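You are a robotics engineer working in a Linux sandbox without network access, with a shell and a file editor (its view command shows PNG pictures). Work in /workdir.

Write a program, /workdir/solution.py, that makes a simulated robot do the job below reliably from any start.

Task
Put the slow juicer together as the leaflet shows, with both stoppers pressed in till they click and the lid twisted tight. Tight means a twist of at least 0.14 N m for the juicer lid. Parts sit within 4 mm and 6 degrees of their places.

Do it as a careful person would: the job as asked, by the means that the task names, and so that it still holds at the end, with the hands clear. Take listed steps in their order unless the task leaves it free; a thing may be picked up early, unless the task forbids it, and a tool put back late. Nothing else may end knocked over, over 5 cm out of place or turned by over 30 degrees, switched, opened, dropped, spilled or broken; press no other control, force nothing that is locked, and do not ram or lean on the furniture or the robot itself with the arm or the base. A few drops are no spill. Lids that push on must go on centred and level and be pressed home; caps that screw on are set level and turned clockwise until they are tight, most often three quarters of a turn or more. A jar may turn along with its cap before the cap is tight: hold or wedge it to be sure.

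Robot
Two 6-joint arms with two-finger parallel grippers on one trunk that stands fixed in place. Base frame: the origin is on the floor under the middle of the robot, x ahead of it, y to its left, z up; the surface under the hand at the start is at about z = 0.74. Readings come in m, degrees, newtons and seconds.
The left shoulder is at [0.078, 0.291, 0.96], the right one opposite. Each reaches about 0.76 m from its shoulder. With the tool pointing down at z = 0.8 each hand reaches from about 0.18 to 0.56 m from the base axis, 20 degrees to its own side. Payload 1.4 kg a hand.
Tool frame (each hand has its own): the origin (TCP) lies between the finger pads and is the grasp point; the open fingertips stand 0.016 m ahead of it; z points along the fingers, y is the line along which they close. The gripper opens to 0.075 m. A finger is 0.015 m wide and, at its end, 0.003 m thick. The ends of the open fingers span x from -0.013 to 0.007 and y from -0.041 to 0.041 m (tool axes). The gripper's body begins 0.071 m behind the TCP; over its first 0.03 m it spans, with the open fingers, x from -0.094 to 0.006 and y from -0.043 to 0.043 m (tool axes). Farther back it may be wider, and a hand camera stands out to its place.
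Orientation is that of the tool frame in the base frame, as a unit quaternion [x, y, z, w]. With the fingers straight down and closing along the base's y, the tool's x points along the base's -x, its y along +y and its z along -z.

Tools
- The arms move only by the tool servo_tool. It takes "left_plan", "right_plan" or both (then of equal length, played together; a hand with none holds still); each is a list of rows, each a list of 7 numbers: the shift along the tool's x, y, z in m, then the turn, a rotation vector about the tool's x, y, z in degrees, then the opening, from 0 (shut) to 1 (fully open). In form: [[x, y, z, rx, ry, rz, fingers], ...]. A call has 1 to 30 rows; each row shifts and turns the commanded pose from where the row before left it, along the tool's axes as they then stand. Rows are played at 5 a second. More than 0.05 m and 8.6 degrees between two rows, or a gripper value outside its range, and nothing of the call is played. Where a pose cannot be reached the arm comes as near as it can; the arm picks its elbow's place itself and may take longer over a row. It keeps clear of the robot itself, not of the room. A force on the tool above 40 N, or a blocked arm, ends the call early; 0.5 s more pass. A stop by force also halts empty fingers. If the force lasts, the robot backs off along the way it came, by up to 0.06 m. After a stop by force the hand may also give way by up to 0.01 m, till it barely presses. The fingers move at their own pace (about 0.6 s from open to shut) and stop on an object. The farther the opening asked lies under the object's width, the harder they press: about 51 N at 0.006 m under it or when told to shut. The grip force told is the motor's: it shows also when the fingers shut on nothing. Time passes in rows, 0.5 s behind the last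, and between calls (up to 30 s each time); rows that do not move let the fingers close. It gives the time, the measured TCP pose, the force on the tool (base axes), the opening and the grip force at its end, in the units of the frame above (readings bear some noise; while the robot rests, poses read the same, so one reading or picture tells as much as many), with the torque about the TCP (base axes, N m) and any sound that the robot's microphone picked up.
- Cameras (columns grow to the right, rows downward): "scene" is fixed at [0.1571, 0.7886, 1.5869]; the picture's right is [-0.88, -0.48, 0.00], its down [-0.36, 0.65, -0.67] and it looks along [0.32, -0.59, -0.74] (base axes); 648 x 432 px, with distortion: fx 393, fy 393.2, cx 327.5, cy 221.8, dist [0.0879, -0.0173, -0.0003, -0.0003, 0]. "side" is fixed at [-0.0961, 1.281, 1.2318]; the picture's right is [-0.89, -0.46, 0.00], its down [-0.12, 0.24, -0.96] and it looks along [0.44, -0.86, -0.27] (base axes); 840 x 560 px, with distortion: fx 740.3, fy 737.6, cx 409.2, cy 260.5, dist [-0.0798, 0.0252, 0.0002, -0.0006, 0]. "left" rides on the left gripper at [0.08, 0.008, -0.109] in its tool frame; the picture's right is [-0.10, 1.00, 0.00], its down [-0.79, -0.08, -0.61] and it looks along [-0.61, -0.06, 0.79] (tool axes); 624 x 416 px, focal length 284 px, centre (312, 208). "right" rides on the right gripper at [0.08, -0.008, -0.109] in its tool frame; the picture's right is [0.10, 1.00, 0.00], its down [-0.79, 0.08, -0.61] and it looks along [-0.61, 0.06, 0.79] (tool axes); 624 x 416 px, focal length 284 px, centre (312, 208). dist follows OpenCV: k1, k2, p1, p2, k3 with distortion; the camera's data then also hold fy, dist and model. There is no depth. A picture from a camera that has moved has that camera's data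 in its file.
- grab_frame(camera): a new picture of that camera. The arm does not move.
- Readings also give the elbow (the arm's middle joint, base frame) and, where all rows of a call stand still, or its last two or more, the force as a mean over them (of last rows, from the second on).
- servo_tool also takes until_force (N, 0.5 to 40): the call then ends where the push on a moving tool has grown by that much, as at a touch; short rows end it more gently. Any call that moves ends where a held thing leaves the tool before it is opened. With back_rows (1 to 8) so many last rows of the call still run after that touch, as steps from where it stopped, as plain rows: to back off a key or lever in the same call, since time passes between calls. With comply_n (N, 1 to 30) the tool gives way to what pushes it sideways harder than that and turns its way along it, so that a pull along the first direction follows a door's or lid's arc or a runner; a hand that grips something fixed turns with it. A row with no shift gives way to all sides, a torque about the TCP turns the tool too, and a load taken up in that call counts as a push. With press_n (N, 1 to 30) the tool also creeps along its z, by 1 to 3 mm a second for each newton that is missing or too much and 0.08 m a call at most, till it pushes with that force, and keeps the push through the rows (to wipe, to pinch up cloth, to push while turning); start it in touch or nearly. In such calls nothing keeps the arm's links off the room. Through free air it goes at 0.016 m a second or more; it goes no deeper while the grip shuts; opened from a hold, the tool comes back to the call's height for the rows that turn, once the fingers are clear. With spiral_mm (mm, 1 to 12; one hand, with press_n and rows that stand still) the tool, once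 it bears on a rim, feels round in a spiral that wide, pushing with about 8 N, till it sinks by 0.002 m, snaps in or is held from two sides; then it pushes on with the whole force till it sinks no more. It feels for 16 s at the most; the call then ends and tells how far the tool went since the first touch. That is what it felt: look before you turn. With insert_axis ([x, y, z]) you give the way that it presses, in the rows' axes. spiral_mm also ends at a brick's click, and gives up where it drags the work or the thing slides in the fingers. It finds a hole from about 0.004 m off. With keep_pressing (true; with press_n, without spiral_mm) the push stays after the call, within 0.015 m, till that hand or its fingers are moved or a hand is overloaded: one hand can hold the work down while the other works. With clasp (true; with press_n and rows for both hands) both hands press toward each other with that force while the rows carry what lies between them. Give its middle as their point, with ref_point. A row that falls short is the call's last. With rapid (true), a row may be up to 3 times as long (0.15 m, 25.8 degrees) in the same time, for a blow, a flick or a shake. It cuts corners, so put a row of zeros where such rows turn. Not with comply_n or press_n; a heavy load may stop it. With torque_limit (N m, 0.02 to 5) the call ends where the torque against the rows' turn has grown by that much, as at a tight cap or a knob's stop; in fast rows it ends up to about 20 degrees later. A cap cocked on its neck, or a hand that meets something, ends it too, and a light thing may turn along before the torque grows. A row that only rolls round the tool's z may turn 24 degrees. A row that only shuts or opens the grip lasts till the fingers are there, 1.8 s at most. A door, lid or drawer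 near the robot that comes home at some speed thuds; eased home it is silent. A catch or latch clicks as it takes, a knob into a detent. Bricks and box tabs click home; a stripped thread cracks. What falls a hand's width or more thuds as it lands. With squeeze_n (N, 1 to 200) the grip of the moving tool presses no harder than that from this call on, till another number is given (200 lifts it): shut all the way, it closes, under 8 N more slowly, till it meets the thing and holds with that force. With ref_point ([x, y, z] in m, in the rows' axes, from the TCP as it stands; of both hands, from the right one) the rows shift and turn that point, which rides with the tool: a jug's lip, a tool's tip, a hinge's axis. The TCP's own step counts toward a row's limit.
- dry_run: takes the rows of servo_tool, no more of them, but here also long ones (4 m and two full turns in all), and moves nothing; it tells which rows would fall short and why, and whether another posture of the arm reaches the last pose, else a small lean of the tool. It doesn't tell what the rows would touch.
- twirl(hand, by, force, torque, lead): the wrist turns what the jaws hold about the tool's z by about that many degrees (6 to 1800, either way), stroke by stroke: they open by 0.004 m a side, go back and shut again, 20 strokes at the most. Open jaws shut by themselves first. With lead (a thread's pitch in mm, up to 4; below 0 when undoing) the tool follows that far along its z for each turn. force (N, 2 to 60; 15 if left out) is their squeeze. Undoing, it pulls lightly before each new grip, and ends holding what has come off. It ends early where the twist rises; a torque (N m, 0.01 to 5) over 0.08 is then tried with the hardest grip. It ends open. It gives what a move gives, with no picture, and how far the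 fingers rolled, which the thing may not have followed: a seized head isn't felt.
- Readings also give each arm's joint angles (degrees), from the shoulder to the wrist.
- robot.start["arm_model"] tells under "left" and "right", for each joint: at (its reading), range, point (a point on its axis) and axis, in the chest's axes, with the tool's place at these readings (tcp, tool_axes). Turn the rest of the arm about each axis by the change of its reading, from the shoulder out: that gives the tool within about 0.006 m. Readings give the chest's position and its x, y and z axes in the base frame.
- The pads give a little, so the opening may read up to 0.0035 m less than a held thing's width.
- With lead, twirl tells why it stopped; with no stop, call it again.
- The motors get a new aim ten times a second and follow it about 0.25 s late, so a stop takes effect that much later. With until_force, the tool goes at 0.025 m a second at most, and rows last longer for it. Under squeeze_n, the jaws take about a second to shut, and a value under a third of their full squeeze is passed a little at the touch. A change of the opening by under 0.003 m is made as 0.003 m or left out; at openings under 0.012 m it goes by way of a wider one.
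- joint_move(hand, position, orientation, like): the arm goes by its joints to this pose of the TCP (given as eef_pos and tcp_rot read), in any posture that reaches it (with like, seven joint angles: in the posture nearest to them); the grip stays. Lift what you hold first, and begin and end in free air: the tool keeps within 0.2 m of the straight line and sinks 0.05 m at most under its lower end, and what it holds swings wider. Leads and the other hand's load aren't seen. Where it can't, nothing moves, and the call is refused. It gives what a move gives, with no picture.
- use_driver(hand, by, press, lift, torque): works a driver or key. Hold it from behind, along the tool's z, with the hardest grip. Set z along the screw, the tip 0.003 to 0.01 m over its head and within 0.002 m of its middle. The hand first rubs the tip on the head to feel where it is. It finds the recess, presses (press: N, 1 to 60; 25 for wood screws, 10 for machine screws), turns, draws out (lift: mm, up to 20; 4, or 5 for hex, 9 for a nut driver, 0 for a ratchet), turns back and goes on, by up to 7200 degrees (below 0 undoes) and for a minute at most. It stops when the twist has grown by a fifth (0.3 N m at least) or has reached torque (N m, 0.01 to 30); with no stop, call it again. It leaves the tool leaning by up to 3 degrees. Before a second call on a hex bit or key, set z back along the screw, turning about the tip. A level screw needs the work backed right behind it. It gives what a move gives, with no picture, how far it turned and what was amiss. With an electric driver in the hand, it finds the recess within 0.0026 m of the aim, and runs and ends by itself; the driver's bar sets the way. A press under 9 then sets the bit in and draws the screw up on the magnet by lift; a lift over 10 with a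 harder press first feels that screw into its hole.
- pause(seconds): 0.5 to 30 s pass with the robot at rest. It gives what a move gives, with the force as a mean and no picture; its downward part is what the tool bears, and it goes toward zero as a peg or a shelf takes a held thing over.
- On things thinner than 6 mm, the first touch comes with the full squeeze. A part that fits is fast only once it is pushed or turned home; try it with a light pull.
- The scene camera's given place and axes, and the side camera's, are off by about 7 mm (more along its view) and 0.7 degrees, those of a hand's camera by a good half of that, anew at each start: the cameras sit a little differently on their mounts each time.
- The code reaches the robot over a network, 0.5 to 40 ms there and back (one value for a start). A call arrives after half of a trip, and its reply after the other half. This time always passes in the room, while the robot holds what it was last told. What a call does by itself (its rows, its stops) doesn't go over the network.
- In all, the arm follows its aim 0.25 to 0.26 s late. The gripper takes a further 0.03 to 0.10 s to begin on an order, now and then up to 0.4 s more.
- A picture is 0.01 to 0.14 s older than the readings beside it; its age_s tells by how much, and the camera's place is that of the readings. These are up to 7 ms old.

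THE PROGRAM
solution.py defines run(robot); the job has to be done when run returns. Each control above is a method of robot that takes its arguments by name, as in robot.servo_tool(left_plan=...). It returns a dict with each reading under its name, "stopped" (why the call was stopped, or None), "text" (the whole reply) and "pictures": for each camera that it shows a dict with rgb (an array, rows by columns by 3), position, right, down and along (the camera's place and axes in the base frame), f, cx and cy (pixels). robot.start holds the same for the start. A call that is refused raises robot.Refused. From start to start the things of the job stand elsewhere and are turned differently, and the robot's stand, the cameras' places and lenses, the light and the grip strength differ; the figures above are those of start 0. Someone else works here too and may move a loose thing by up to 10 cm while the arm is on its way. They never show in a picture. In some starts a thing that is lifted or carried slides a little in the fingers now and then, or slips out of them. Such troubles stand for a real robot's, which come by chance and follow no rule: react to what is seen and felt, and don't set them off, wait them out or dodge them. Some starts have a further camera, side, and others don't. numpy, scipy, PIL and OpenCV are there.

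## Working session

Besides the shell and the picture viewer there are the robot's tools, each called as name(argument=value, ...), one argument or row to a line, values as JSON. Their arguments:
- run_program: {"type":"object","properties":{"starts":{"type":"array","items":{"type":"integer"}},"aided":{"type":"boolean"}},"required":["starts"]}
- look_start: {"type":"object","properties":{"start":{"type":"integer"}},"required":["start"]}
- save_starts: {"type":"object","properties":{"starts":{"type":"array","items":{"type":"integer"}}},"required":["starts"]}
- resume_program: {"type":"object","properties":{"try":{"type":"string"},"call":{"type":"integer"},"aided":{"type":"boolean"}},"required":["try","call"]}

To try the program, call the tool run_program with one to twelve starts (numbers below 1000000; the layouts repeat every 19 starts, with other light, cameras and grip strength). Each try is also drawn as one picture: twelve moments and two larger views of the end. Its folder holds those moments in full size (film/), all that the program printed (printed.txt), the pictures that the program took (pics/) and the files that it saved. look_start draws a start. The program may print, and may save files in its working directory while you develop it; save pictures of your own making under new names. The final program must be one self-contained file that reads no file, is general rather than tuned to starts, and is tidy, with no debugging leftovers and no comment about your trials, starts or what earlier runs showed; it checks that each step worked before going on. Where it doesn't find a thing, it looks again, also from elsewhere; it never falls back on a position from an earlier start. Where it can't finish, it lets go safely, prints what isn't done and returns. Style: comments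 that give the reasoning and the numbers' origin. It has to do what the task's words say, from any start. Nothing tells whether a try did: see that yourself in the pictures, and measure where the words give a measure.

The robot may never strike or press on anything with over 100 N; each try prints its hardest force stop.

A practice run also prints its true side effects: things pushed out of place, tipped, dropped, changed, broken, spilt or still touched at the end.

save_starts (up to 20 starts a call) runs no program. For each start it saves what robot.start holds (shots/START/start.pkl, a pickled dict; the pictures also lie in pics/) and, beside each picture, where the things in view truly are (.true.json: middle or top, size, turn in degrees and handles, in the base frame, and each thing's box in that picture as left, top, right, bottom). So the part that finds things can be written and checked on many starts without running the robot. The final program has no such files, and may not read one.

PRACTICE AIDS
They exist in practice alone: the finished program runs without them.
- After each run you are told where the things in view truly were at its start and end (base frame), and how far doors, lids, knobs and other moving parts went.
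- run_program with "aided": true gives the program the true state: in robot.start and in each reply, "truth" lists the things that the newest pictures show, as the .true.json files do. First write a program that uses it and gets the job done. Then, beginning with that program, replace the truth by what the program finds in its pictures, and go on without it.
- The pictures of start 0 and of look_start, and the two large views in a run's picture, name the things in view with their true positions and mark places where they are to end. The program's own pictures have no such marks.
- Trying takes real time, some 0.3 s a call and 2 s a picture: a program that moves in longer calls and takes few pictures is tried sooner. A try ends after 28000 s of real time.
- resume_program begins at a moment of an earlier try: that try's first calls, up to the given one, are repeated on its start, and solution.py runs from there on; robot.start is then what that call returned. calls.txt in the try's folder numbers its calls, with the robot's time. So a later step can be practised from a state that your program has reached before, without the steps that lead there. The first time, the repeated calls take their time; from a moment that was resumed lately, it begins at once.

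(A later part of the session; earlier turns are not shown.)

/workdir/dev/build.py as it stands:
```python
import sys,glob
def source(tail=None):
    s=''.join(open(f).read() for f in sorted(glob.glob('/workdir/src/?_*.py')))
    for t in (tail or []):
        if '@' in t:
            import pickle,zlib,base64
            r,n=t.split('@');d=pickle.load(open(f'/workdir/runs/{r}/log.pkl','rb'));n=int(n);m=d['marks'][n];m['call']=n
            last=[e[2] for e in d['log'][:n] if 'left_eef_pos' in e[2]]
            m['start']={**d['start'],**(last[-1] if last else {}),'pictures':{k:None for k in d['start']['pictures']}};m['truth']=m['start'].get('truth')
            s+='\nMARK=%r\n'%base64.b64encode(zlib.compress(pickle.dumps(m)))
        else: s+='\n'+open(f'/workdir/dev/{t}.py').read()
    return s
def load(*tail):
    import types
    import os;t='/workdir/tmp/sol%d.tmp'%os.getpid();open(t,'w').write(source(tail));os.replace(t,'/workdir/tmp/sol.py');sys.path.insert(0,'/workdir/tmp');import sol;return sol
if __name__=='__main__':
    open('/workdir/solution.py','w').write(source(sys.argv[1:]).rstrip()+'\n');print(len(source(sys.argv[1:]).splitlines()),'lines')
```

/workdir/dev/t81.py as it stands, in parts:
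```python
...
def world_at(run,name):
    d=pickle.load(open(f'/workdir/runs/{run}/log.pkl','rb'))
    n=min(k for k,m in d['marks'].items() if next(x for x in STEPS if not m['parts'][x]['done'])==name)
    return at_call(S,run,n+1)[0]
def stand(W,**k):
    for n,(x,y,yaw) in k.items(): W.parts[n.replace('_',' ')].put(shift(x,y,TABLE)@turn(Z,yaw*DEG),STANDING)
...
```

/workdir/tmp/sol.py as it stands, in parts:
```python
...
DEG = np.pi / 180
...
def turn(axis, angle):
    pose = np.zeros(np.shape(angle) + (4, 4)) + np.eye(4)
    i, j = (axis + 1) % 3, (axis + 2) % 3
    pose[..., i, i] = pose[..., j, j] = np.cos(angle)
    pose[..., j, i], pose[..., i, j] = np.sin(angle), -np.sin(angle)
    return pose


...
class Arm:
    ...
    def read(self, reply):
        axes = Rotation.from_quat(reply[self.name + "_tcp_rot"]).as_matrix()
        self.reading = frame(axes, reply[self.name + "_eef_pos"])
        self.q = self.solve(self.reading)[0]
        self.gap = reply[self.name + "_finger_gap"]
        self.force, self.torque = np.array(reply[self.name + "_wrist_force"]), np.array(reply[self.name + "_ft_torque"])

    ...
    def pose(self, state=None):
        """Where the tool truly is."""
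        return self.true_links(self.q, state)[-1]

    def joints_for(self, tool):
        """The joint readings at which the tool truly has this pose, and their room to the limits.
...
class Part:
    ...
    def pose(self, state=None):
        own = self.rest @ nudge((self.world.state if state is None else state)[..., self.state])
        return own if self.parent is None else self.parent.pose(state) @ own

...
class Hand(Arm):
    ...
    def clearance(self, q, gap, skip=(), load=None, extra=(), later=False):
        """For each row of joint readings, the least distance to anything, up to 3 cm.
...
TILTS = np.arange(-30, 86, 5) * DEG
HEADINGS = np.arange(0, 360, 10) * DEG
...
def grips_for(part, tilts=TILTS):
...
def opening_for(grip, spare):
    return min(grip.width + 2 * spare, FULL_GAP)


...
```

```bash
cd /workdir && cat src/i_job.py src/j_base.py
```

```text
# ---------------------------------------------------------------------------
# Taking, carrying and leaving a part.
# ---------------------------------------------------------------------------

# How far a part may shift as the fingers shut or open, and between two looks on its seat.
IN_HAND, SEATED = spread(1.5, 1.5, 1.5, 1.5), spread(1, 1, 1, 1)


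def confirm(hand, part):
    """Updates a standing part's pose from the hand's camera, which may also show that it has gone."""
    fit = hand.look(part)
    if fit.support > 15 and not fit.good and fit.quality < 0.38:  # any edges at all: a bare place gives up to 0.31
        raise Lost(f"the {part.name} isn't where it was")


def confirm_turn(hand, cage):
    """From afar the cage's thin bars hardly show, and its rings fit at any turn. So all turns are tried from near."""
    before, view = cage.pose(), cage.world.view(hand.name)
    find(cage, [view], [(0, before @ turn(Z, yaw * DEG)) for yaw in range(-80, 81, 20)], SURE)
    cage.known = True
    if abs(yaw_of(inv(before) @ cage.pose())) > 10 * DEG:
        raise Trouble("the cage has been turned")


def inspect(hand, part):
    """Finds how a part has come to rest, from other sides if the hand's first picture shows too little of it."""
    world, others = part.world, look_round(part, part.pose(), 0.14, 3)
    fits = (world.study(view, part) for view in chain([world.view(hand.name)], others))
    wanted = 3 if part.name == "juice cup" else 1  # one picture leaves the clear cup's range in doubt by 4 mm
    if not list(islice((fit for fit in fits if fit.good and fit.support > 20), wanted)):
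        raise Lost(f"the {part.name} isn't where it was put")


def confirm_held(hand, part):
    """Updates a held part's pose. It may have slid a good way, or out of the fingers."""
    if hand.gap < NO_GAP:
        raise Dropped(f"the {part.name} isn't in the fingers")
    if not hand.look(part).good:
        hand.world.fit_part(hand.world.view(hand.name), part, 7)


def approach(part, carry, spare):
    """Brings the open hand to where it is to grip."""
    hand = carry.hand
    if not np.isfinite(carry.cost):
        raise NoWay(f"no hand can take the {part.name} to its place")
    go_to(hand.other, *PARKED)
    hand.opening = opening_for(carry.grip, spare)
    hand.travel(hand.joints_for(backed_off(carry.grasp(part), 50 * MM))[0])
    # Someone may move the part up to the last moment, so there is a look before each move and before the grip.
    confirm(hand, part)
    check_table(hand)
    if part.name == "cage":
        confirm_turn(hand, part)
    for distances in (24,), (9, 0):
        for distance in distances:
            hand.steer(backed_off(carry.grasp(part), distance * MM))
        confirm(hand, part)
    if hand.line_up(carry.grasp(part), 1.5 * MM) > 4 * MM:
        raise Trouble(f"the {hand.name} hand doesn't get to the {part.name}")


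def shut_on(part, carry, squeeze):
    hand, opening = carry.hand, carry.hand.opening
    with suppress(Trouble):  # stopped or not, the gap tells whether the part is held
        hand.fingers(0, squeeze_n=squeeze)
        if hand.gap > carry.grip.width + 3 * MM:  # a light squeeze can't drag the fingertips over the table
            hand.slide(raised(carry.grasp(part), 1.5 * MM))
    if hand.gap < NO_GAP or not -4 * MM < hand.gap - carry.grip.width < 5 * MM:  # the pads give by up to 3.5 mm
        hand.fingers(opening)
        raise Lost(f"the fingers have missed the {part.name}")


def take(part, carry):
    hand = carry.hand
    approach(part, carry, spare_for(part))
    shut_on(part, carry, part.step.squeeze)
    part.put(part.pose(), IN_HAND, hand)
    hand.load, part.cramped = part, False


def descend(part, carry, rest):
    """Lowers the held part to that height over its goal. False if it is held up sooner.

    The force reading is mostly friction, so a touch is told by the tool staying behind. In steps of 6 mm the
    soft arm then presses with some 10 N."""
    start, end = carry.height(part), rest - 1.5 * MM
    for height in np.linspace(start, end, int(np.ceil(abs(start - end) / (6 * MM))) + 1)[1:]:
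        carry.hand.slide(carry.tool(part, height))
        if carry.height(part) > height + 4 * MM:
            carry.hand.wiggle()
            if carry.height(part) > height + 4 * MM:
                break
    confirm_held(carry.hand, part)
    return carry.height(part) < rest + 2.5 * MM and lean_of(inv(carry.goal(part)) @ straightened(part)) < 8 * DEG


# Where a part is tried if it is held up on a rim, in mm ahead of and beside where its seat is seen.
# The fits leave up to 2 mm across the camera's view and twice that along it.
TRIES = [(0, 0)] + sorted(((0.9 * i, 1.8 * j) for i in range(-6, 7) for j in (-1, 0, 1) if (i + j) % 2 == 0),
                          key=lambda place: np.hypot(place[0] / 2, place[1]))[:15]


def bring(part, carry):
    """Lifts the held part, carries it to its goal and lowers it there; on its seat, also pushes or turns it home."""
    hand, step = carry.hand, part.step
    over, entry, rest = np.array([step.over, step.entry, step.rest] if carry.spot is None else [20, 3, 0]) * MM
    hand.back_off(lift_for(part), raised)
    confirm_held(hand, part)
    hand.travel(hand.joints_for(carry.tool(part, over + 15 * MM))[0])
    confirm_held(hand, part)
    check_table(hand)
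    hand.steer(carry.tool(part, entry + 11 * MM))
    pushes = 0
    for ahead, beside in np.array(TRIES) * MM:
        x, y = hand.pose()[:2, Y]
        attempt = carry._replace(aside=(ahead * y + beside * x, beside * y - ahead * x))
        hand.steer(attempt.tool(part, entry + 7 * MM))
        confirm_held(hand, part)
        if hand.line_up(attempt.tool(part, entry + 3 * MM), 1 * MM, level=True) > 5 * MM:
            break  # something holds the hand off
        if not descend(part, attempt, rest):
            entry = min(entry, carry.height(part))
            part.world.shake()
        elif carry.spot is not None or finish(part, carry):
            return
        else:
            pushes += 1
        hand.back_off(6 * MM, raised)
        if pushes == 3:  # then the grip is more likely at fault than the place
            break
    raise Trouble(f"the {part.name} doesn't go down")


def let_go(part, carry):
    hand, pose = carry.hand, part.pose()
    hand.relax()
    hand.fingers(opening_for(carry.grip, 5 * MM))
    hand.load = None
    if carry.spot is None:
        part.world.shake()
        lean = max(1.5, 1 * MM / part.shape.ball()[1] / DEG)  # on a small part, a millimetre is several degrees
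        part.put(pose, spread(1.5, 2.5, lean, 1.5), part.world.parts[part.step.support], SEATED)
    elif lean_of(carry.spot) > 20 * DEG:
        part.put(pose, 3 * LYING, play=LYING)
    else:
        part.put(shift(*pose[:2, 3], TABLE) @ turn(Z, yaw_of(pose)), spread(2, 0.15, 0.15, 2), play=STANDING)


# ---------------------------------------------------------------------------
# The parts that need more than setting down.
# ---------------------------------------------------------------------------

def push_seal_home(part, carry):
    """The seal is tight all the way down the shaft. Pushed off its middle it cocks, so it stays in the grip."""
    hand = carry.hand
    hand.fingers(0, squeeze_n=30)
    if hand.gap < 22 * MM:  # it is squashed flat unless it is on the shaft
        hand.fingers(0, squeeze_n=part.step.squeeze)
        return False
    part.put(straightened(part), IN_HAND, hand)  # from here on the shaft guides it
    for force in 6, 10, 14, 20, 26, 32:
        hand.slide(carry.tool(part, max(carry.height(part) - 8 * MM, 0)), pace=4 * MM, push=(0, 0, -force))
        if hand.force[Z] > 25:  # the most that a push fit takes
            break
    hand.fingers(0, squeeze_n=12)  # now it can swivel between the pads, and the push lays it flat on the bowl's floor
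    return True


def click_stopper(part, carry):
    """Pushed straight down, a spout tips the bowl from 11 N on. So the push leans toward the bowl's foot, and
    the sideways share comes first, as it has to take up the bowl's play."""
    world, hand = part.world, carry.hand
    clicks, inward = world.clicks, unit((world.parts["bowl"].pose() - seat_of(part))[:3, 3] * [1, 1, 0])
    for across, down in (8, 4), (10, 11), (11, 16), (13, 21), (16, 26), (19, 32):
        hand.slide(carry.tool(part, 0), pace=3 * MM, push=across * inward - [0, 0, down])
        part.done = world.clicks > clicks
        if part.done or norm(hand.force) > 30:
            break
    return part.done


def strokes(part, carry, stride, count):
    """Turns the held part clockwise under a light push and yields at each stride; regrips where the arm ends."""
    hand = carry.hand
    grasp = inv(shift(*part.pose()[:3, 3])) @ hand.pose()
    part.put(part.pose(), IN_HAND, part.world.parts[part.step.support])

    def tool(angle):
        return shift(*part.pose()[:3, 3]) @ turn(Z, -angle) @ grasp

    def farthest(angle, way):
        """The angle up to which the hand can turn that way, with some room left for new estimates."""
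        angles = angle + way * np.arange(2, 41) * 5 * DEG
        q, room = hand.joints_for(tool(angles))
        free = (room > 3 * DEG) & (hand.clearance(q, opening_for(carry.grip, 5 * MM)) > 1 * MM)
        return np.r_[angle, angles][np.cumprod(free).sum()]

    first = 0
    for _ in range(count):
        last = farthest(first, 1)
        angles = np.linspace(first, last, int(np.ceil((last - first) / stride)) + 1)
        for angle, advance in zip(angles, np.diff(angles, prepend=first)):
            hand.slide(tool(angle), push=(0, 0, -6))  # enough to keep the loose bowl from rocking
            part.turned += advance
            yield
        hand.relax()
        hand.fingers(opening_for(carry.grip, 5 * MM))
        first = farthest(last, -1)
        hand.play(hand.aim_for(tool(last + (first - last) * share)) for share in eased((last - first) / (5 * DEG)))
        hand.look(part)
        hand.line_up(tool(first), 1.5 * MM)
        hand.fingers(0, squeeze_n=part.step.squeeze)


def key_auger(part, carry):
    """The auger's socket is a hexagon: it drops onto the shaft once in 60 degrees."""
    hand, top = carry.hand, carry.hand.pose()[Z, 3]
    grasp = part.pose()[:3, 3] - hand.pose()[:3, 3]
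    for _ in strokes(part, carry, 7 * DEG, 4):
        if hand.pose()[Z, 3] < top - 4 * MM:
            part.put(raised(part.pose(), hand.pose()[Z, 3] + grasp[Z] - part.pose()[Z, 3]), IN_HAND, hand)
            carry = carry._replace(yaw=yaw_of(inv(seat_of(part)) @ part.pose()))
            descend(part, carry, 0)
            hand.slide(carry.tool(part, 0), push=(0, 0, -10))
            return True
    raise Trouble("the auger doesn't drop onto the shaft")


def tighten_lid(part, carry):
    """The thread runs at under 0.1 N m for half a turn and then ends hard.

    Beyond that the fingers slip on the chute and tip the bowl, hence the short strides and the stop at once."""
    hand, binding = carry.hand, 0
    for _ in strokes(part, carry, 8 * DEG, 10):
        twist = hand.torque + np.cross(hand.pose()[:3, 3] - part.pose()[:3, 3], hand.force)
        # The 0.14 N m asked for, and the joints' friction of up to 0.15 N m that the reading may include.
        hard = twist[Z] > 0.38
        if hard and part.turned > 135 * DEG:
            part.done = True
            return True
        binding = binding + 1 if hard else 0
        if binding == 3:
            raise Trouble("the lid binds before the end of its thread")
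    raise Trouble("the lid doesn't get tight")


FINISH = {"seal": push_seal_home, "auger": key_auger, "pulp stopper": click_stopper, "juice stopper": click_stopper,
          "lid": tighten_lid}
FELT = ("pulp stopper", "juice stopper", "lid")  # a picture can't tell that these are home


def finish(part, carry):
    """Pushes or turns a part home if it needs that. False if it doesn't go in here."""
    if part.name in FINISH:
        if not FINISH[part.name](part, carry):
            return False
        # Under such a load the arm bends by up to a centimetre, which its readings don't show.
        height = 0 if part.done else max(offset_of(part)[Z], 0)
        part.put(raised(seat_of(part), height), IN_HAND, carry.hand)
    return True


# ---------------------------------------------------------------------------
# Drawing the base nearer, where it stands so that the arms can't reach all its seats.
# ---------------------------------------------------------------------------

RING = 98.6 * MM  # from the base's middle to that of either cup's ring
# How far the pulp cup's seat, the shaft and the juice cup's seat may be from a shoulder, and how much less if the
# motor is in between. Beyond that the arms' geometry leaves hardly a grip that suits both table and seat.
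REACH, LESS_BEHIND = np.array([0.622, 0.572, 0.622]), 0.045
Draw = namedtuple("Draw", "cost side way moves in_way")  # way and moves are in the base's present axes


def overreach(world, poses):
    """By how much the worst seat is too far off, for these poses of the base."""
    seats = apply(poses, [(-RING, 0, 0), (0, 0, 0), (RING, 0, 0)])[..., :2]
    reaches = np.array([seats - hand.true_links(hand.q)[0][:2, 3] for hand in world.arms])
    behind = np.maximum(np.sum(unit(reaches) * unit(seats - seats[..., 1:2, :]), -1), 0)
    return (norm(reaches, axis=-1) + LESS_BEHIND * behind ** 2 - REACH).min(0).max(-1)


def dragged(side, way):
    """The base's moves, a centimetre apart, as one of its rings is drawn that way.

    Friction makes it follow like a trailer whose axle lies 115 mm beyond its middle."""
    moves = [np.eye(4)]
    for _ in range(18):
        ring, axle = apply(moves[-1], [(side * RING, 0, 0), (-side * 115 * MM, 0, 0)])
        swing = np.cross(ring - axle, 0.01 * way)[Z] / norm(ring - axle) ** 2
        moves.append(shift(*ring + 0.01 * way) @ turn(Z, swing) @ shift(*-ring) @ moves[-1])
    return np.array(moves)


def plan_draw(world):
    """The shortest pull that brings all seats 15 mm within reach, and the parts that have to make way for it."""
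    base, options = world.base, []
    others = [part for part in world.known_parts() if part is not base]
    skins = [apply(inv(base.pose()) @ part.pose(), part.shape.skin) for part in others]
    points, starts = np.vstack(skins), np.cumsum([0] + [len(skin) for skin in skins[:-1]])
    for side in -1, 1:
        ring = apply(base.pose(), (side * RING, 0, 0))[:2]
        awkward = max(min(norm(ring - hand.shoulder[:2]) for hand in world.arms) - 0.5, 0)
        for angle in np.arange(-100, 101, 10) * DEG:  # pushed rather than pulled, it would jack-knife
            way = side * turn(Z, angle)[:3, X]
            moves = dragged(side, way)
            gaps = np.array([np.minimum.reduceat(base.shape.distance(apply(inv(m), points)), starts) for m in moves])
            met = np.minimum.accumulate(gaps) < np.minimum(0.02, gaps[0] - 2 * MM)
            for k in range(1, len(moves)):
                in_way = [others[i] for i in np.flatnonzero(met[k])]
                if abs(yaw_of(moves[k])) > 20 * DEG or any(part.step is None for part in in_way):
                    break
                # The arm bends under the pull, so the base stays a centimetre behind the hand.
                left = max(overreach(world, base.pose() @ moves[k - 1]) + 0.015, 0)
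                cost = 5 * left + awkward + 0.01 * k + 0.05 * len(in_way)
                options.append(Draw(cost, side, way, moves[:k + 1], in_way))
    return cheapest(options)


def plan_pinch(base, draw):
    """The grip on the ring's wall that has room all the way, best with the fingers closing along the pull."""
    grips, ring, options = grips_for(base), shift(draw.side * RING), []
    tools = ring @ turn(Z, HEADINGS) @ np.array([grip.tool for grip in grips])[:, None]
    for hand in base.world.arms:
        costs = np.array([[grip.cost] for grip in grips]) + 2 * (1 - abs(tools[..., :3, Y] @ draw.way))
        for k in 0, len(draw.moves) // 2, -1:
            # The fingertips all but touch the tray, so their room is judged a centimetre higher.
            pose = raised(base.pose() @ draw.moves[k] @ ring, 0.01)
            costs += stance_costs(hand, base if k else None, pose, grips, 0, 8 * MM, any_yaw=True)
        g, h = np.unravel_index(costs.argmin(), costs.shape)
        options.append(Carry(costs[g, h], hand, grips[g]._replace(tool=tools[g, h]), 0, 0, None))
    return cheapest(options)


def pull(base, draw):
    """Slides the base along the table. The force grows till it follows; that takes about 18 N."""
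    carry = plan_pinch(base, draw)
    hand, force, reached = carry.hand, 11, 0
    approach(base, carry, 8 * MM)
    hand.slide(carry.grasp(base), push=(0, 0, -3))  # down onto the tray, as the ring is only 6 mm high
    shut_on(base, carry, 60)
    poses, way = base.pose() @ draw.moves, base.pose()[:3, :3] @ draw.way
    tools = poses @ inv(poses[0]) @ hand.pose()
    with suppress(Trouble):
        while reached < len(tools) - 1 and force < 40 and hand.gap > NO_GAP:
            hand.slide(tools[reached + 1], pace=6 * MM, push=force * way - [0, 0, 1])
            nearest = norm(tools[:, :3, 3] - hand.pose()[:3, 3], axis=1).argmin()
            force, reached = force + 3 * (nearest <= reached), max(nearest, reached)
    hand.relax()
    nearest = norm(tools[:, :3, 3] - hand.pose()[:3, 3], axis=1).argmin()
    base.put(poses[max(nearest - 1, 0)], spread(7, 0.15, 0.15, 4), play=STANDING)
    hand.fingers(opening_for(carry.grip, 8 * MM))
    hand.back_off(50 * MM)
    confirm(hand, base)
    for view in look_round(base, base.pose(), 0.2, 3):
        base.world.study(view)


def bring_within_reach(world):
    base = world.base
    for _ in range(4):
        if overreach(world, base.pose()) < 0:
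            return
        try:
            draw = plan_draw(world)
            world.reserved = [footprint(apply(base.pose() @ draw.moves, base.shape.skin).reshape(-1, 3))]
            for part in draw.in_way:
                persist(part, plan_aside)
            pull(base, draw)
        except Lost:
            if not spotted(base):
                relocate(base)
        except Trouble:
            base.failures += 1
        world.reserved = []
```

```bash
cd /workdir && cat > dev/t101.py <<'EOF'
exec(open('/workdir/dev/t81.py').read().split("if __name__")[0])
W=world_at('068_start203','seal')
stand(W,base=(0.546,0.007,-75),seal=(0.693,-0.05,0))
p=W.parts['seal']
grips=grips_for(p)
names=[n for n in W.parts if n!='seal']
for hand in W.arms:
    tools = p.pose() @ turn(Z, HEADINGS) @ np.array([grip.tool for grip in grips])[:, None]
    q,room=hand.joints_for(tools)
    g,h=np.nonzero(room>0)
    c=hand.clearance(q[g,h],0.033,skip=[p],later=True)
    per={n:hand.clearance(q[g,h],0.033,skip=[x for m,x in W.parts.items() if m!=n],later=True) for n in names}
    none=hand.clearance(q[g,h],0.033,skip=list(W.parts.values()),later=True)
    for i in np.argsort(-c)[:25]:
        print(hand.name,'hold',g[i]//len(TILTS),'tilt',round(TILTS[g[i]%len(TILTS)]/DEG),'head',h[i]*10,'room %.1f'%(room[g[i],h[i]]/DEG),'clear %.1f none %.1f'%(c[i]*1000,none[i]*1000),{n:round(v[i]*1000,1) for n,v in per.items() if v[i]<none[i]-1e-5})
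EOF
python3 dev/t101.py; ls dev; ls runs/*/log.pkl | wc -l
```

```text
left hold 1 tilt 65 head 320 room 5.4 clear -49.1 none -36.1 {'bowl': np.float64(-49.1)}
left hold 1 tilt 70 head 330 room 13.5 clear -50.0 none -50.0 {}
left hold 1 tilt 70 head 340 room 11.9 clear -50.0 none -50.0 {}
left hold 1 tilt 60 head 330 room 0.1 clear -50.5 none -22.1 {'base': np.float64(-30.5), 'bowl': np.float64(-50.5)}
left hold 0 tilt 65 head 320 room 5.9 clear -50.7 none -37.6 {'bowl': np.float64(-50.7)}
left hold 0 tilt 70 head 330 room 14.0 clear -51.5 none -51.5 {}
left hold 0 tilt 70 head 340 room 12.4 clear -51.5 none -51.5 {}
left hold 0 tilt 70 head 350 room 6.9 clear -51.5 none -51.5 {}
left hold 0 tilt 65 head 330 room 8.2 clear -51.5 none -37.6 {'bowl': np.float64(-51.5)}
left hold 1 tilt 70 head 350 room 6.5 clear -51.5 none -50.0 {'bowl': np.float64(-51.5)}
left hold 0 tilt 60 head 330 room 0.7 clear -51.5 none -23.6 {'base': np.float64(-29.5), 'bowl': np.float64(-51.5)}
left hold 0 tilt 65 head 350 room 1.3 clear -52.0 none -37.6 {'bowl': np.float64(-52.0)}
left hold 1 tilt 65 head 350 room 0.8 clear -52.0 none -36.1 {'bowl': np.float64(-52.0)}
left hold 1 tilt 65 head 330 room 7.6 clear -52.5 none -36.1 {'bowl': np.float64(-52.5)}
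left hold 1 tilt 65 head 340 room 6.1 clear -53.0 none -36.1 {'bowl': np.float64(-53.0)}
left hold 0 tilt 65 head 340 room 6.6 clear -54.0 none -37.6 {'bowl': np.float64(-54.0)}
left hold 1 tilt 70 head 320 room 11.2 clear -55.0 none -50.0 {'bowl': np.float64(-55.0)}
left hold 1 tilt 70 head 310 room 5.1 clear -55.0 none -50.0 {'bowl': np.float64(-55.0)}
left hold 0 tilt 70 head 320 room 11.7 clear -55.0 none -51.5 {'bowl': np.float64(-55.0)}
left hold 0 tilt 70 head 310 room 5.6 clear -55.0 none -51.5 {'bowl': np.float64(-55.0)}
left hold 1 tilt 75 head 310 room 8.9 clear -63.6 none -63.6 {}
left hold 1 tilt 75 head 320 room 15.2 clear -63.6 none -63.6 {}
left hold 1 tilt 75 head 330 room 17.5 clear -63.6 none -63.6 {}
left hold 1 tilt 75 head 340 room 15.9 clear -63.6 none -63.6 {}
left hold 1 tilt 75 head 350 room 10.4 clear -63.6 none -63.6 {}
right hold 1 tilt 50 head 40 room 5.4 clear 5.5 none 5.5 {}
right hold 0 tilt 50 head 40 room 6.0 clear 4.0 none 4.0 {}
right hold 1 tilt 55 head 40 room 15.3 clear -8.0 none -8.0 {}
right hold 1 tilt 55 head 50 room 7.2 clear -8.0 none -8.0 {}
right hold 1 tilt 50 head 30 room 9.9 clear -9.0 none 5.5 {'base': np.float64(-5.9), 'juice cup': np.float64(-9.0), 'sieve': np.float64(-5.8), 'bowl': np.float64(-2.9)}
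right hold 0 tilt 50 head 30 room 10.5 clear -9.0 none 4.0 {'base': np.float64(-6.1), 'juice cup': np.float64(-9.0), 'sieve': np.float64(-4.7), 'bowl': np.float64(-3.8)}
right hold 0 tilt 55 head 40 room 15.9 clear -9.5 none -9.5 {}
right hold 0 tilt 55 head 50 room 7.6 clear -9.5 none -9.5 {}
right hold 0 tilt 50 head 20 room 11.7 clear -16.0 none 4.0 {'base': np.float64(-11.5), 'juice cup': np.float64(-16.0), 'sieve': np.float64(-9.0), 'bowl': np.float64(-14.6)}
right hold 1 tilt 50 head 10 room 9.1 clear -17.0 none 5.5 {'base': np.float64(-9.5), 'juice cup': np.float64(-11.5), 'sieve': np.float64(-9.0), 'bowl': np.float64(-17.0)}
right hold 1 tilt 50 head 20 room 11.1 clear -17.0 none 5.5 {'base': np.float64(-10.0), 'juice cup': np.float64(-17.0), 'sieve': np.float64(-8.0), 'bowl': np.float64(-13.0)}
right hold 1 tilt 55 head 30 room 20.0 clear -17.9 none -8.0 {'base': np.float64(-17.9), 'juice cup': np.float64(-9.0)}
right hold 0 tilt 50 head 10 room 9.7 clear -18.5 none 4.0 {'base': np.float64(-10.8), 'juice cup': np.float64(-10.5), 'sieve': np.float64(-9.0), 'bowl': np.float64(-18.5)}
right hold 0 tilt 45 head 20 room 0.3 clear -18.5 none 4.0 {'base': np.float64(2.0), 'juice cup': np.float64(-18.5), 'sieve': np.float64(-7.0), 'bowl': np.float64(-0.8)}
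right hold 0 tilt 55 head 30 room 20.6 clear -19.4 none -9.5 {'base': np.float64(-19.4)}
right hold 1 tilt 60 head 30 room 28.9 clear -22.1 none -22.1 {}
right hold 1 tilt 60 head 40 room 23.9 clear -22.1 none -22.1 {}
right hold 1 tilt 60 head 50 room 15.3 clear -22.1 none -22.1 {}
right hold 1 tilt 60 head 60 room 3.2 clear -22.1 none -22.1 {}
right hold 1 tilt 50 head 0 room 3.9 clear -22.2 none 5.5 {'base': np.float64(-19.0), 'juice cup': np.float64(2.0), 'sieve': np.float64(2.0), 'bowl': np.float64(-22.2)}
right hold 0 tilt 50 head 0 room 4.5 clear -23.5 none 4.0 {'base': np.float64(-19.5), 'juice cup': np.float64(2.0), 'sieve': np.float64(1.8), 'bowl': np.float64(-23.5)}
right hold 0 tilt 60 head 30 room 29.4 clear -23.6 none -23.6 {}
right hold 0 tilt 60 head 40 room 24.4 clear -23.6 none -23.6 {}
right hold 0 tilt 60 head 50 room 15.7 clear -23.6 none -23.6 {}
right hold 0 tilt 60 head 60 room 3.5 clear -23.6 none -23.6 {}
aid.py
build.py
cal1.py
cal2.py
cal3.py
cal4.py
cal5.py
cal6.py
calls.py
ed.py
endcheck.py
exp1.py
exp10.py
exp11.py
exp12.py
exp13.py
exp14.py
exp15.py
exp16.py
exp17.py
exp18.py
exp19.py
exp2.py
exp3.py
exp4.py
exp5.py
exp6.py
exp7.py
exp8.py
exp9.py
kin.py
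lidx.py
pics.py
rec.py
replay.py
run6.py
run7.py
run8.py
sealcheck.py
seq.py
shapes0.py
t1.py
t10.py
t100.py
t101.py
t11.py
t12.py
t13.py
t14.py
t15.py
t16.py
t17.py
t18.py
t19.py
t2.py
t20.py
t21.py
t22.py
t23.py
t24.py
t25.py
t26.py
t27.py
t28.py
t29.py
t3.py
t30.py
t31.py
t32.py
t33.py
t34.py
t35.py
t36.py
t37.py
t38.py
t39.py
t4.py
t40.py
t41.py
t42.py
t43.py
t44.py
t45.py
t46.py
t47.py
t48.py
t49.py
t5.py
t50.py
t51.py
t52.py
t53.py
t54.py
t55.py
t56.py
t57.py
t58.py
t59.py
t6.py
t60.py
t61.py
t62.py
t63.py
t64.py
t65.py
t66.py
t67.py
t68.py
t69.py
t7.py
t70.py
t71.py
t72.py
t73.py
t74.py
t75.py
t76.py
t77.py
t78.py
t79.py
t8.py
t80.py
t81.py
t82.py
t83.py
t84.py
t85.py
t86.py
t87.py
t88.py
t89.py
t9.py
t90.py
t91.py
t92.py
t93.py
t94.py
t95.py
t96.py
t97.py
t98.py
t99.py
trace.py
upics.py
view.py
vis0.py
131
```

```bash
cd /workdir && cat > dev/t102.py <<'EOF'
exec(open('/workdir/dev/t81.py').read().split("if __name__")[0])
W=world_at('068_start203','seal')
stand(W,base=(0.546,0.007,-75),seal=(0.693,-0.05,0))
p=W.parts['seal']
grips=grips_for(p)
names=[n for n in W.parts if n!='seal']
hand=W.arms[1]
for gi in (16,16+len(TILTS)):
  g=grips[gi]
  for head in (35,40,45):
    tool=p.pose()@turn(Z,head*DEG)@g.tool
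    for mv,d in [(backed_off,0),(backed_off,.012),(backed_off,.028),(backed_off,.05),(raised,.02),(raised,.04)]:
        q,room=hand.joints_for(mv(tool,d)[None])
        op=g.width if mv is raised else opening_for(g,.004)
        c=hand.clearance(q,op,skip=[p],later=True)
        own=hand.clearance(q,op,skip=list(W.parts.values()),extra=[(p.shape,p.pose())],later=True)
        none=hand.clearance(q,op,skip=list(W.parts.values()),later=True)
        per={n:hand.clearance(q,op,skip=[x for m,x in W.parts.items() if m!=n],later=True) for n in names}
        print(gi,head,mv.__name__,d,'room %.1f clear %.1f own %.1f none %.1f'%(room[0]/DEG,c[0]*1000,own[0]*1000,none[0]*1000),{n:round(v[0]*1000,1) for n,v in per.items() if v[0]<none[0]-1e-5})
EOF
python3 dev/t102.py
```

```text
16 35 backed_off 0 room 8.7 clear -0.9 own 2.0 none 4.0 {'base': np.float64(-0.9), 'juice cup': np.float64(1.0), 'sieve': np.float64(2.7)}
16 35 backed_off 0.012 room 12.0 clear 0.0 own 5.1 none 14.8 {'base': np.float64(9.1), 'juice cup': np.float64(0.0), 'sieve': np.float64(0.9), 'bowl': np.float64(7.2)}
16 35 backed_off 0.028 room 16.3 clear -3.5 own 20.0 none 29.3 {'base': np.float64(18.0), 'juice cup': np.float64(-1.7), 'sieve': np.float64(-3.5), 'bowl': np.float64(9.7)}
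16 35 backed_off 0.05 room 21.6 clear -3.9 own 30.0 none 30.0 {'base': np.float64(17.5), 'juice cup': np.float64(7.3), 'sieve': np.float64(-3.9), 'bowl': np.float64(3.9)}
16 35 raised 0.02 room 8.8 clear 0.5 own 13.5 none 24.0 {'base': np.float64(15.2), 'juice cup': np.float64(0.5), 'sieve': np.float64(1.0), 'bowl': np.float64(13.2)}
16 35 raised 0.04 room 8.4 clear 2.5 own 30.0 none 30.0 {'base': np.float64(20.0), 'juice cup': np.float64(3.3), 'sieve': np.float64(2.5), 'bowl': np.float64(23.0)}
16 40 backed_off 0 room 6.0 clear 4.0 own 2.0 none 4.0 {}
16 40 backed_off 0.012 room 9.3 clear 2.5 own 5.1 none 14.8 {'juice cup': np.float64(2.5), 'sieve': np.float64(3.5)}
16 40 backed_off 0.028 room 13.3 clear -5.5 own 20.0 none 29.3 {'base': np.float64(24.5), 'juice cup': np.float64(-3.7), 'sieve': np.float64(-5.5), 'bowl': np.float64(16.8)}
16 40 backed_off 0.05 room 18.4 clear -4.2 own 30.0 none 30.0 {'base': np.float64(25.0), 'juice cup': np.float64(7.0), 'sieve': np.float64(-4.2), 'bowl': np.float64(3.9)}
16 40 raised 0.02 room 6.1 clear 6.3 own 13.5 none 24.0 {'base': np.float64(21.5), 'juice cup': np.float64(7.0), 'sieve': np.float64(6.3), 'bowl': np.float64(19.8)}
16 40 raised 0.04 room 5.7 clear 7.5 own 30.0 none 30.0 {'base': np.float64(25.0), 'juice cup': np.float64(13.1), 'sieve': np.float64(7.5), 'bowl': np.float64(23.7)}
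16 45 backed_off 0 room 2.6 clear 4.0 own 2.0 none 4.0 {}
16 45 backed_off 0.012 room 5.7 clear 2.0 own 5.1 none 14.8 {'juice cup': np.float64(2.0), 'sieve': np.float64(3.1)}
16 45 backed_off 0.028 room 9.5 clear -5.5 own 20.0 none 29.3 {'juice cup': np.float64(-3.7), 'sieve': np.float64(-5.5), 'bowl': np.float64(21.0)}
16 45 backed_off 0.05 room 14.2 clear -3.9 own 30.0 none 30.0 {'juice cup': np.float64(7.2), 'sieve': np.float64(-3.9), 'bowl': np.float64(5.2)}
16 45 raised 0.02 room 2.7 clear 5.3 own 13.5 none 24.0 {'juice cup': np.float64(6.0), 'sieve': np.float64(5.3)}
16 45 raised 0.04 room 2.2 clear 6.5 own 30.0 none 30.0 {'juice cup': np.float64(12.3), 'sieve': np.float64(6.5), 'bowl': np.float64(23.6)}
40 35 backed_off 0 room 8.0 clear 0.1 own 2.0 none 5.5 {'base': np.float64(0.1), 'juice cup': np.float64(1.0), 'sieve': np.float64(2.9), 'bowl': np.float64(4.8)}
40 35 backed_off 0.012 room 11.4 clear 0.0 own 6.4 none 16.3 {'base': np.float64(10.3), 'juice cup': np.float64(0.0), 'sieve': np.float64(0.6), 'bowl': np.float64(8.1)}
40 35 backed_off 0.028 room 15.6 clear -2.5 own 21.4 none 30.0 {'base': np.float64(18.0), 'juice cup': np.float64(-0.4), 'sieve': np.float64(-2.5), 'bowl': np.float64(10.8)}
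40 35 backed_off 0.05 room 20.9 clear -2.2 own 30.0 none 30.0 {'base': np.float64(17.5), 'juice cup': np.float64(9.0), 'sieve': np.float64(-2.2), 'bowl': np.float64(4.5)}
40 35 raised 0.02 room 8.1 clear 0.5 own 15.0 none 25.5 {'base': np.float64(15.8), 'juice cup': np.float64(0.5), 'sieve': np.float64(1.0), 'bowl': np.float64(14.4)}
40 35 raised 0.04 room 7.7 clear 2.0 own 30.0 none 30.0 {'base': np.float64(20.0), 'juice cup': np.float64(2.5), 'sieve': np.float64(2.0), 'bowl': np.float64(23.9)}
40 40 backed_off 0 room 5.4 clear 5.5 own 2.0 none 5.5 {}
40 40 backed_off 0.012 room 8.7 clear 3.5 own 6.4 none 16.3 {'juice cup': np.float64(3.5), 'sieve': np.float64(3.8), 'bowl': np.float64(16.2)}
40 40 backed_off 0.028 room 12.7 clear -4.5 own 21.4 none 30.0 {'base': np.float64(24.5), 'juice cup': np.float64(-2.4), 'sieve': np.float64(-4.5), 'bowl': np.float64(17.6)}
40 40 backed_off 0.05 room 17.7 clear -2.5 own 30.0 none 30.0 {'base': np.float64(25.0), 'juice cup': np.float64(8.7), 'sieve': np.float64(-2.5), 'bowl': np.float64(4.6)}
40 40 raised 0.02 room 5.5 clear 7.0 own 15.0 none 25.5 {'base': np.float64(22.1), 'juice cup': np.float64(8.0), 'sieve': np.float64(7.0), 'bowl': np.float64(20.7)}
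40 40 raised 0.04 room 5.1 clear 8.8 own 30.0 none 30.0 {'base': np.float64(25.5), 'juice cup': np.float64(13.0), 'sieve': np.float64(8.8), 'bowl': np.float64(24.3)}
40 45 backed_off 0 room 2.1 clear 5.5 own 2.0 none 5.5 {}
40 45 backed_off 0.012 room 5.1 clear 2.8 own 6.4 none 16.3 {'juice cup': np.float64(3.0), 'sieve': np.float64(2.8)}
40 45 backed_off 0.028 room 8.9 clear -4.5 own 21.4 none 30.0 {'juice cup': np.float64(-2.4), 'sieve': np.float64(-4.5), 'bowl': np.float64(20.7)}
40 45 backed_off 0.05 room 13.6 clear -2.3 own 30.0 none 30.0 {'juice cup': np.float64(8.9), 'sieve': np.float64(-2.3), 'bowl': np.float64(5.7)}
40 45 raised 0.02 room 2.1 clear 6.0 own 15.0 none 25.5 {'juice cup': np.float64(7.0), 'sieve': np.float64(6.0)}
40 45 raised 0.04 room 1.6 clear 7.8 own 30.0 none 30.0 {'juice cup': np.float64(14.0), 'sieve': np.float64(7.8), 'bowl': np.float64(24.1)}
```

```bash
cd /workdir && cp -r src tmp/src_ctx18_start && grep -n "cramped\|backed_off\|back_off" src/*.py && sed -n 140,260p src/f_hand.py && cat dev/ed.py && ls runs/*/log.pkl | tail -60 | tr '\n' ' '
```

```text
src/e_world.py:18:        self.cramped = False  # no grip has fitted where it lies
src/f_hand.py:23:def backed_off(tool, distance):
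src/f_hand.py:159:        for move in backed_off, raised:
src/f_hand.py:163:                self.back_off(50 * MM, move)
src/f_hand.py:228:    def back_off(self, distance, move=backed_off):
src/g_plan.py:54:        moves = [(backed_off, distance * MM) for distance in (0, 12, 28, 50)]
src/g_plan.py:97:    return (4 if part.cramped else 5 if norm(offset_of(part)[:2]) < 0.02 else 9) * MM
src/h_look.py:129:            hand.back_off(TABLE + 0.15 - hand.pose()[Z, 3])
src/i_job.py:50:    hand.travel(hand.joints_for(backed_off(carry.grasp(part), 50 * MM))[0])
src/i_job.py:58:            hand.steer(backed_off(carry.grasp(part), distance * MM))
src/i_job.py:80:    hand.load, part.cramped = part, False
src/i_job.py:109:    hand.back_off(lift_for(part), raised)
src/i_job.py:130:        hand.back_off(6 * MM, raised)
src/j_base.py:91:    hand.back_off(50 * MM)
src/k_run.py:42:    carry.hand.back_off(50 * MM)
src/k_run.py:95:                part.cramped = True
            rows = [[*step, self.opening / FULL_GAP] for step in steps.tolist()]
            try:
                reply = robot.servo_tool(**{self.name + "_plan": rows}, **options)
            except robot.Refused as refusal:
                raise Trouble(str(refusal)) from refusal
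            self.aim = part[-1]
            for arm in self.world.arms:
                arm.read(reply)
            self.world.clicks += "snap" in str(reply.get("heard"))
            if reply["stopped"] or any("out of reach" in key for key in reply):
                self.aim = self.reading
                if "left the tool" in str(reply["stopped"]):
                    raise Dropped("a part has slipped out of the fingers")
                if reply["stopped"]:
                    raise Trouble(reply["stopped"])
                return

    def get_clear(self):
        """A hand that is hemmed in backs off or rises, if that takes it no nearer to anything."""
        for move in backed_off, raised:
            tools = np.array([move(self.pose(), distance) for distance in np.linspace(0, 50 * MM, 6)])
            room = self.clearance(self.joints_for(tools)[0], max(self.gap, self.opening), load=self.carried())
            if room[0] < min(self.TRAVEL_ROOM / 2, room.min() + 1 * MM, room[-1] - 1 * MM):
                self.back_off(50 * MM, move)

    def travel(self, goal, tries=3):
        """Goes by a free way to these joint readings."""
        self.get_clear()
        q, aims = self.q, []
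        for via in self.route(goal):
            # The empty hand goes nearly as fast as the rows allow, a load at three quarters of that.
            tools = self.links(np.linspace(q, via, 21))[-1]
            length = 20 * rows_for(tools[:-1], tools[1:], 0.046, 8 * DEG).max() / (0.75 if self.load else 1)
            aims += list(self.links(q + np.outer(np.r_[eased(length), 1], via - q))[-1])
            q = via
        self.play(aims)
        if self.length(self.q, goal) > 0.05:
            if tries == 1:
                raise Trouble(f"the {self.name} hand is held up on its way")
            self.play([self.links(well_within(self.q))[-1]])
            self.travel(goal, tries - 1)
        # Rows are relative, so the aim is only reckoned. At rest in free air the reading tells about where it is.
        self.aim, self.trim = between(self.aim, self.reading, 0.3), np.zeros(3)

    def aim_for(self, tool, push=(0, 0, 0)):
        """The aim at which the tool has this true pose while its fingertips push with that force."""
        q, room = self.joints_for(tool)
        if np.min(room) < -5 * DEG:  # less than that is made up by the margins, or missed by a few millimetres
            raise NoWay(f"the {self.name} hand can't reach that far")
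        q = np.clip(q, JOINT_LOW - 2 * DEG, JOINT_HIGH + 2 * DEG)
        tips = apply(self.links(q + 1e-6 * np.eye(7, 6, -1))[-1], PAD)
        return self.links(q + (tips[1:] - tips[0]) / 1e-6 @ push / STIFFNESS)[-1]

    def glide(self, aim, pace=20 * MM):
        goal = shift(*self.trim) @ aim
        self.play(between(self.aim, goal, eased(rows_for(self.aim, goal, pace, 5 * DEG))))

    def slide(self, tool, pace=20 * MM, push=(0, 0, 0)):
        """Goes straight to a true tool pose."""
        self.glide(self.aim_for(tool, push), pace)

    def steer(self, tool):
        """A slide through free air. Friction leaves the joints short of their aim; the next slide makes up for it."""
        self.slide(tool)
        missing = self.aim_for(tool)[:3, 3] - self.reading[:3, 3]
        self.trim = np.clip(self.trim + 0.6 * np.clip(missing, -4 * MM, 4 * MM), -10 * MM, 10 * MM)
        return missing

    def line_up(self, tool, within, level=False):
        """Steers to a pose, if need be a few times. Returns by how much it is missed, with level only sideways."""
        for _ in range(3):
            missed = norm(self.steer(tool)[:3 - level])
            if missed < within:
                break
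        return missed

    def relax(self):
        """Takes off what push is left. A stop by force does the same."""
        with suppress(Trouble):
            self.glide(self.reading)

    def wiggle(self):
        """Two small circles. A chamfer can't centre a part against the joints' friction, unless these move.

        They go opposite ways, or they would roll the loose cage round in the bowl."""
        angles, radii = abs(np.arange(-8, 10)) * -45 * DEG, np.r_[2, [4] * 14, 2, 0, 0] * MM
        self.play(shift(radii * np.cos(angles), radii * np.sin(angles)) @ self.aim)

    def back_off(self, distance, move=backed_off):
        """Backs off, or rises, by that much or as far as the joints allow."""
        tools = np.array([move(self.pose(), share * distance) for share in np.linspace(0, 1, 12)])
        reached = np.cumprod(self.joints_for(tools)[1] > -4 * DEG).sum()
        if reached > 1 and distance > 0:
            self.slide(tools[reached - 1])

    def fingers(self, opening, **options):
        self.opening = opening
        self.play([self.aim], **options)

    def look(self, watched=None):
        return self.world.study(self.world.view(self.name), watched)

def edit(p,*pairs):
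    p='/workdir/'+p;s=open(p).read()
    for a,b in zip(pairs[::2],pairs[1::2]):
        assert s.count(a)==1,(p,a,s.count(a))
        s=s.replace(a,b)
    open(p,'w').write(s)
def swap(p,start,end,new):
    p='/workdir/'+p;s=open(p).read();assert s.count(start)==1,(start,s.count(start));a=s.index(start);b=s.index(end,a+1) if end else len(s)
    open(p,'w').write(s[:a]+new+s[b:])
runs/057_start174/log.pkl runs/057_start175/log.pkl runs/057_start176/log.pkl runs/057_start177/log.pkl runs/058_start173/log.pkl runs/062_start195/log.pkl runs/062_start196/log.pkl runs/062_start197/log.pkl runs/062_start198/log.pkl runs/062_start199/log.pkl runs/062_start200/log.pkl runs/063_start199/log.pkl runs/064_start199/log.pkl runs/065_start199/log.pkl runs/066_start199/log.pkl runs/067_start201/log.pkl runs/067_start202/log.pkl runs/067_start203/log.pkl runs/067_start204/log.pkl runs/067_start205/log.pkl runs/067_start206/log.pkl runs/068_start203/log.pkl runs/068_start205/log.pkl runs/068_start207/log.pkl runs/068_start208/log.pkl runs/068_start209/log.pkl runs/068_start210/log.pkl runs/069_start210/log.pkl runs/069_start211/log.pkl runs/069_start212/log.pkl runs/069_start213/log.pkl runs/069_start214/log.pkl runs/069_start215/log.pkl runs/070_start212/log.pkl runs/071_start216/log.pkl runs/071_start217/log.pkl runs/071_start218/log.pkl runs/071_start219/log.pkl runs/071_start224/log.pkl runs/071_start231/log.pkl runs/072_start241/log.pkl runs/072_start244/log.pkl runs/075_start244/log.pkl runs/076_start241/log.pkl runs/077_start250/log.pkl runs/077_start251/log.pkl runs/077_start252/log.pkl runs/077_start253/log.pkl runs/077_start254/log.pkl runs/077_start255/log.pkl runs/080_start216/log.pkl runs/081_start216/log.pkl runs/082_start272/log.pkl runs/082_start273/log.pkl runs/082_start274/log.pkl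 runs/082_start275/log.pkl runs/082_start276/log.pkl runs/082_start277/log.pkl runs/083_start216/log.pkl runs/084_start216/log.pkl 
```

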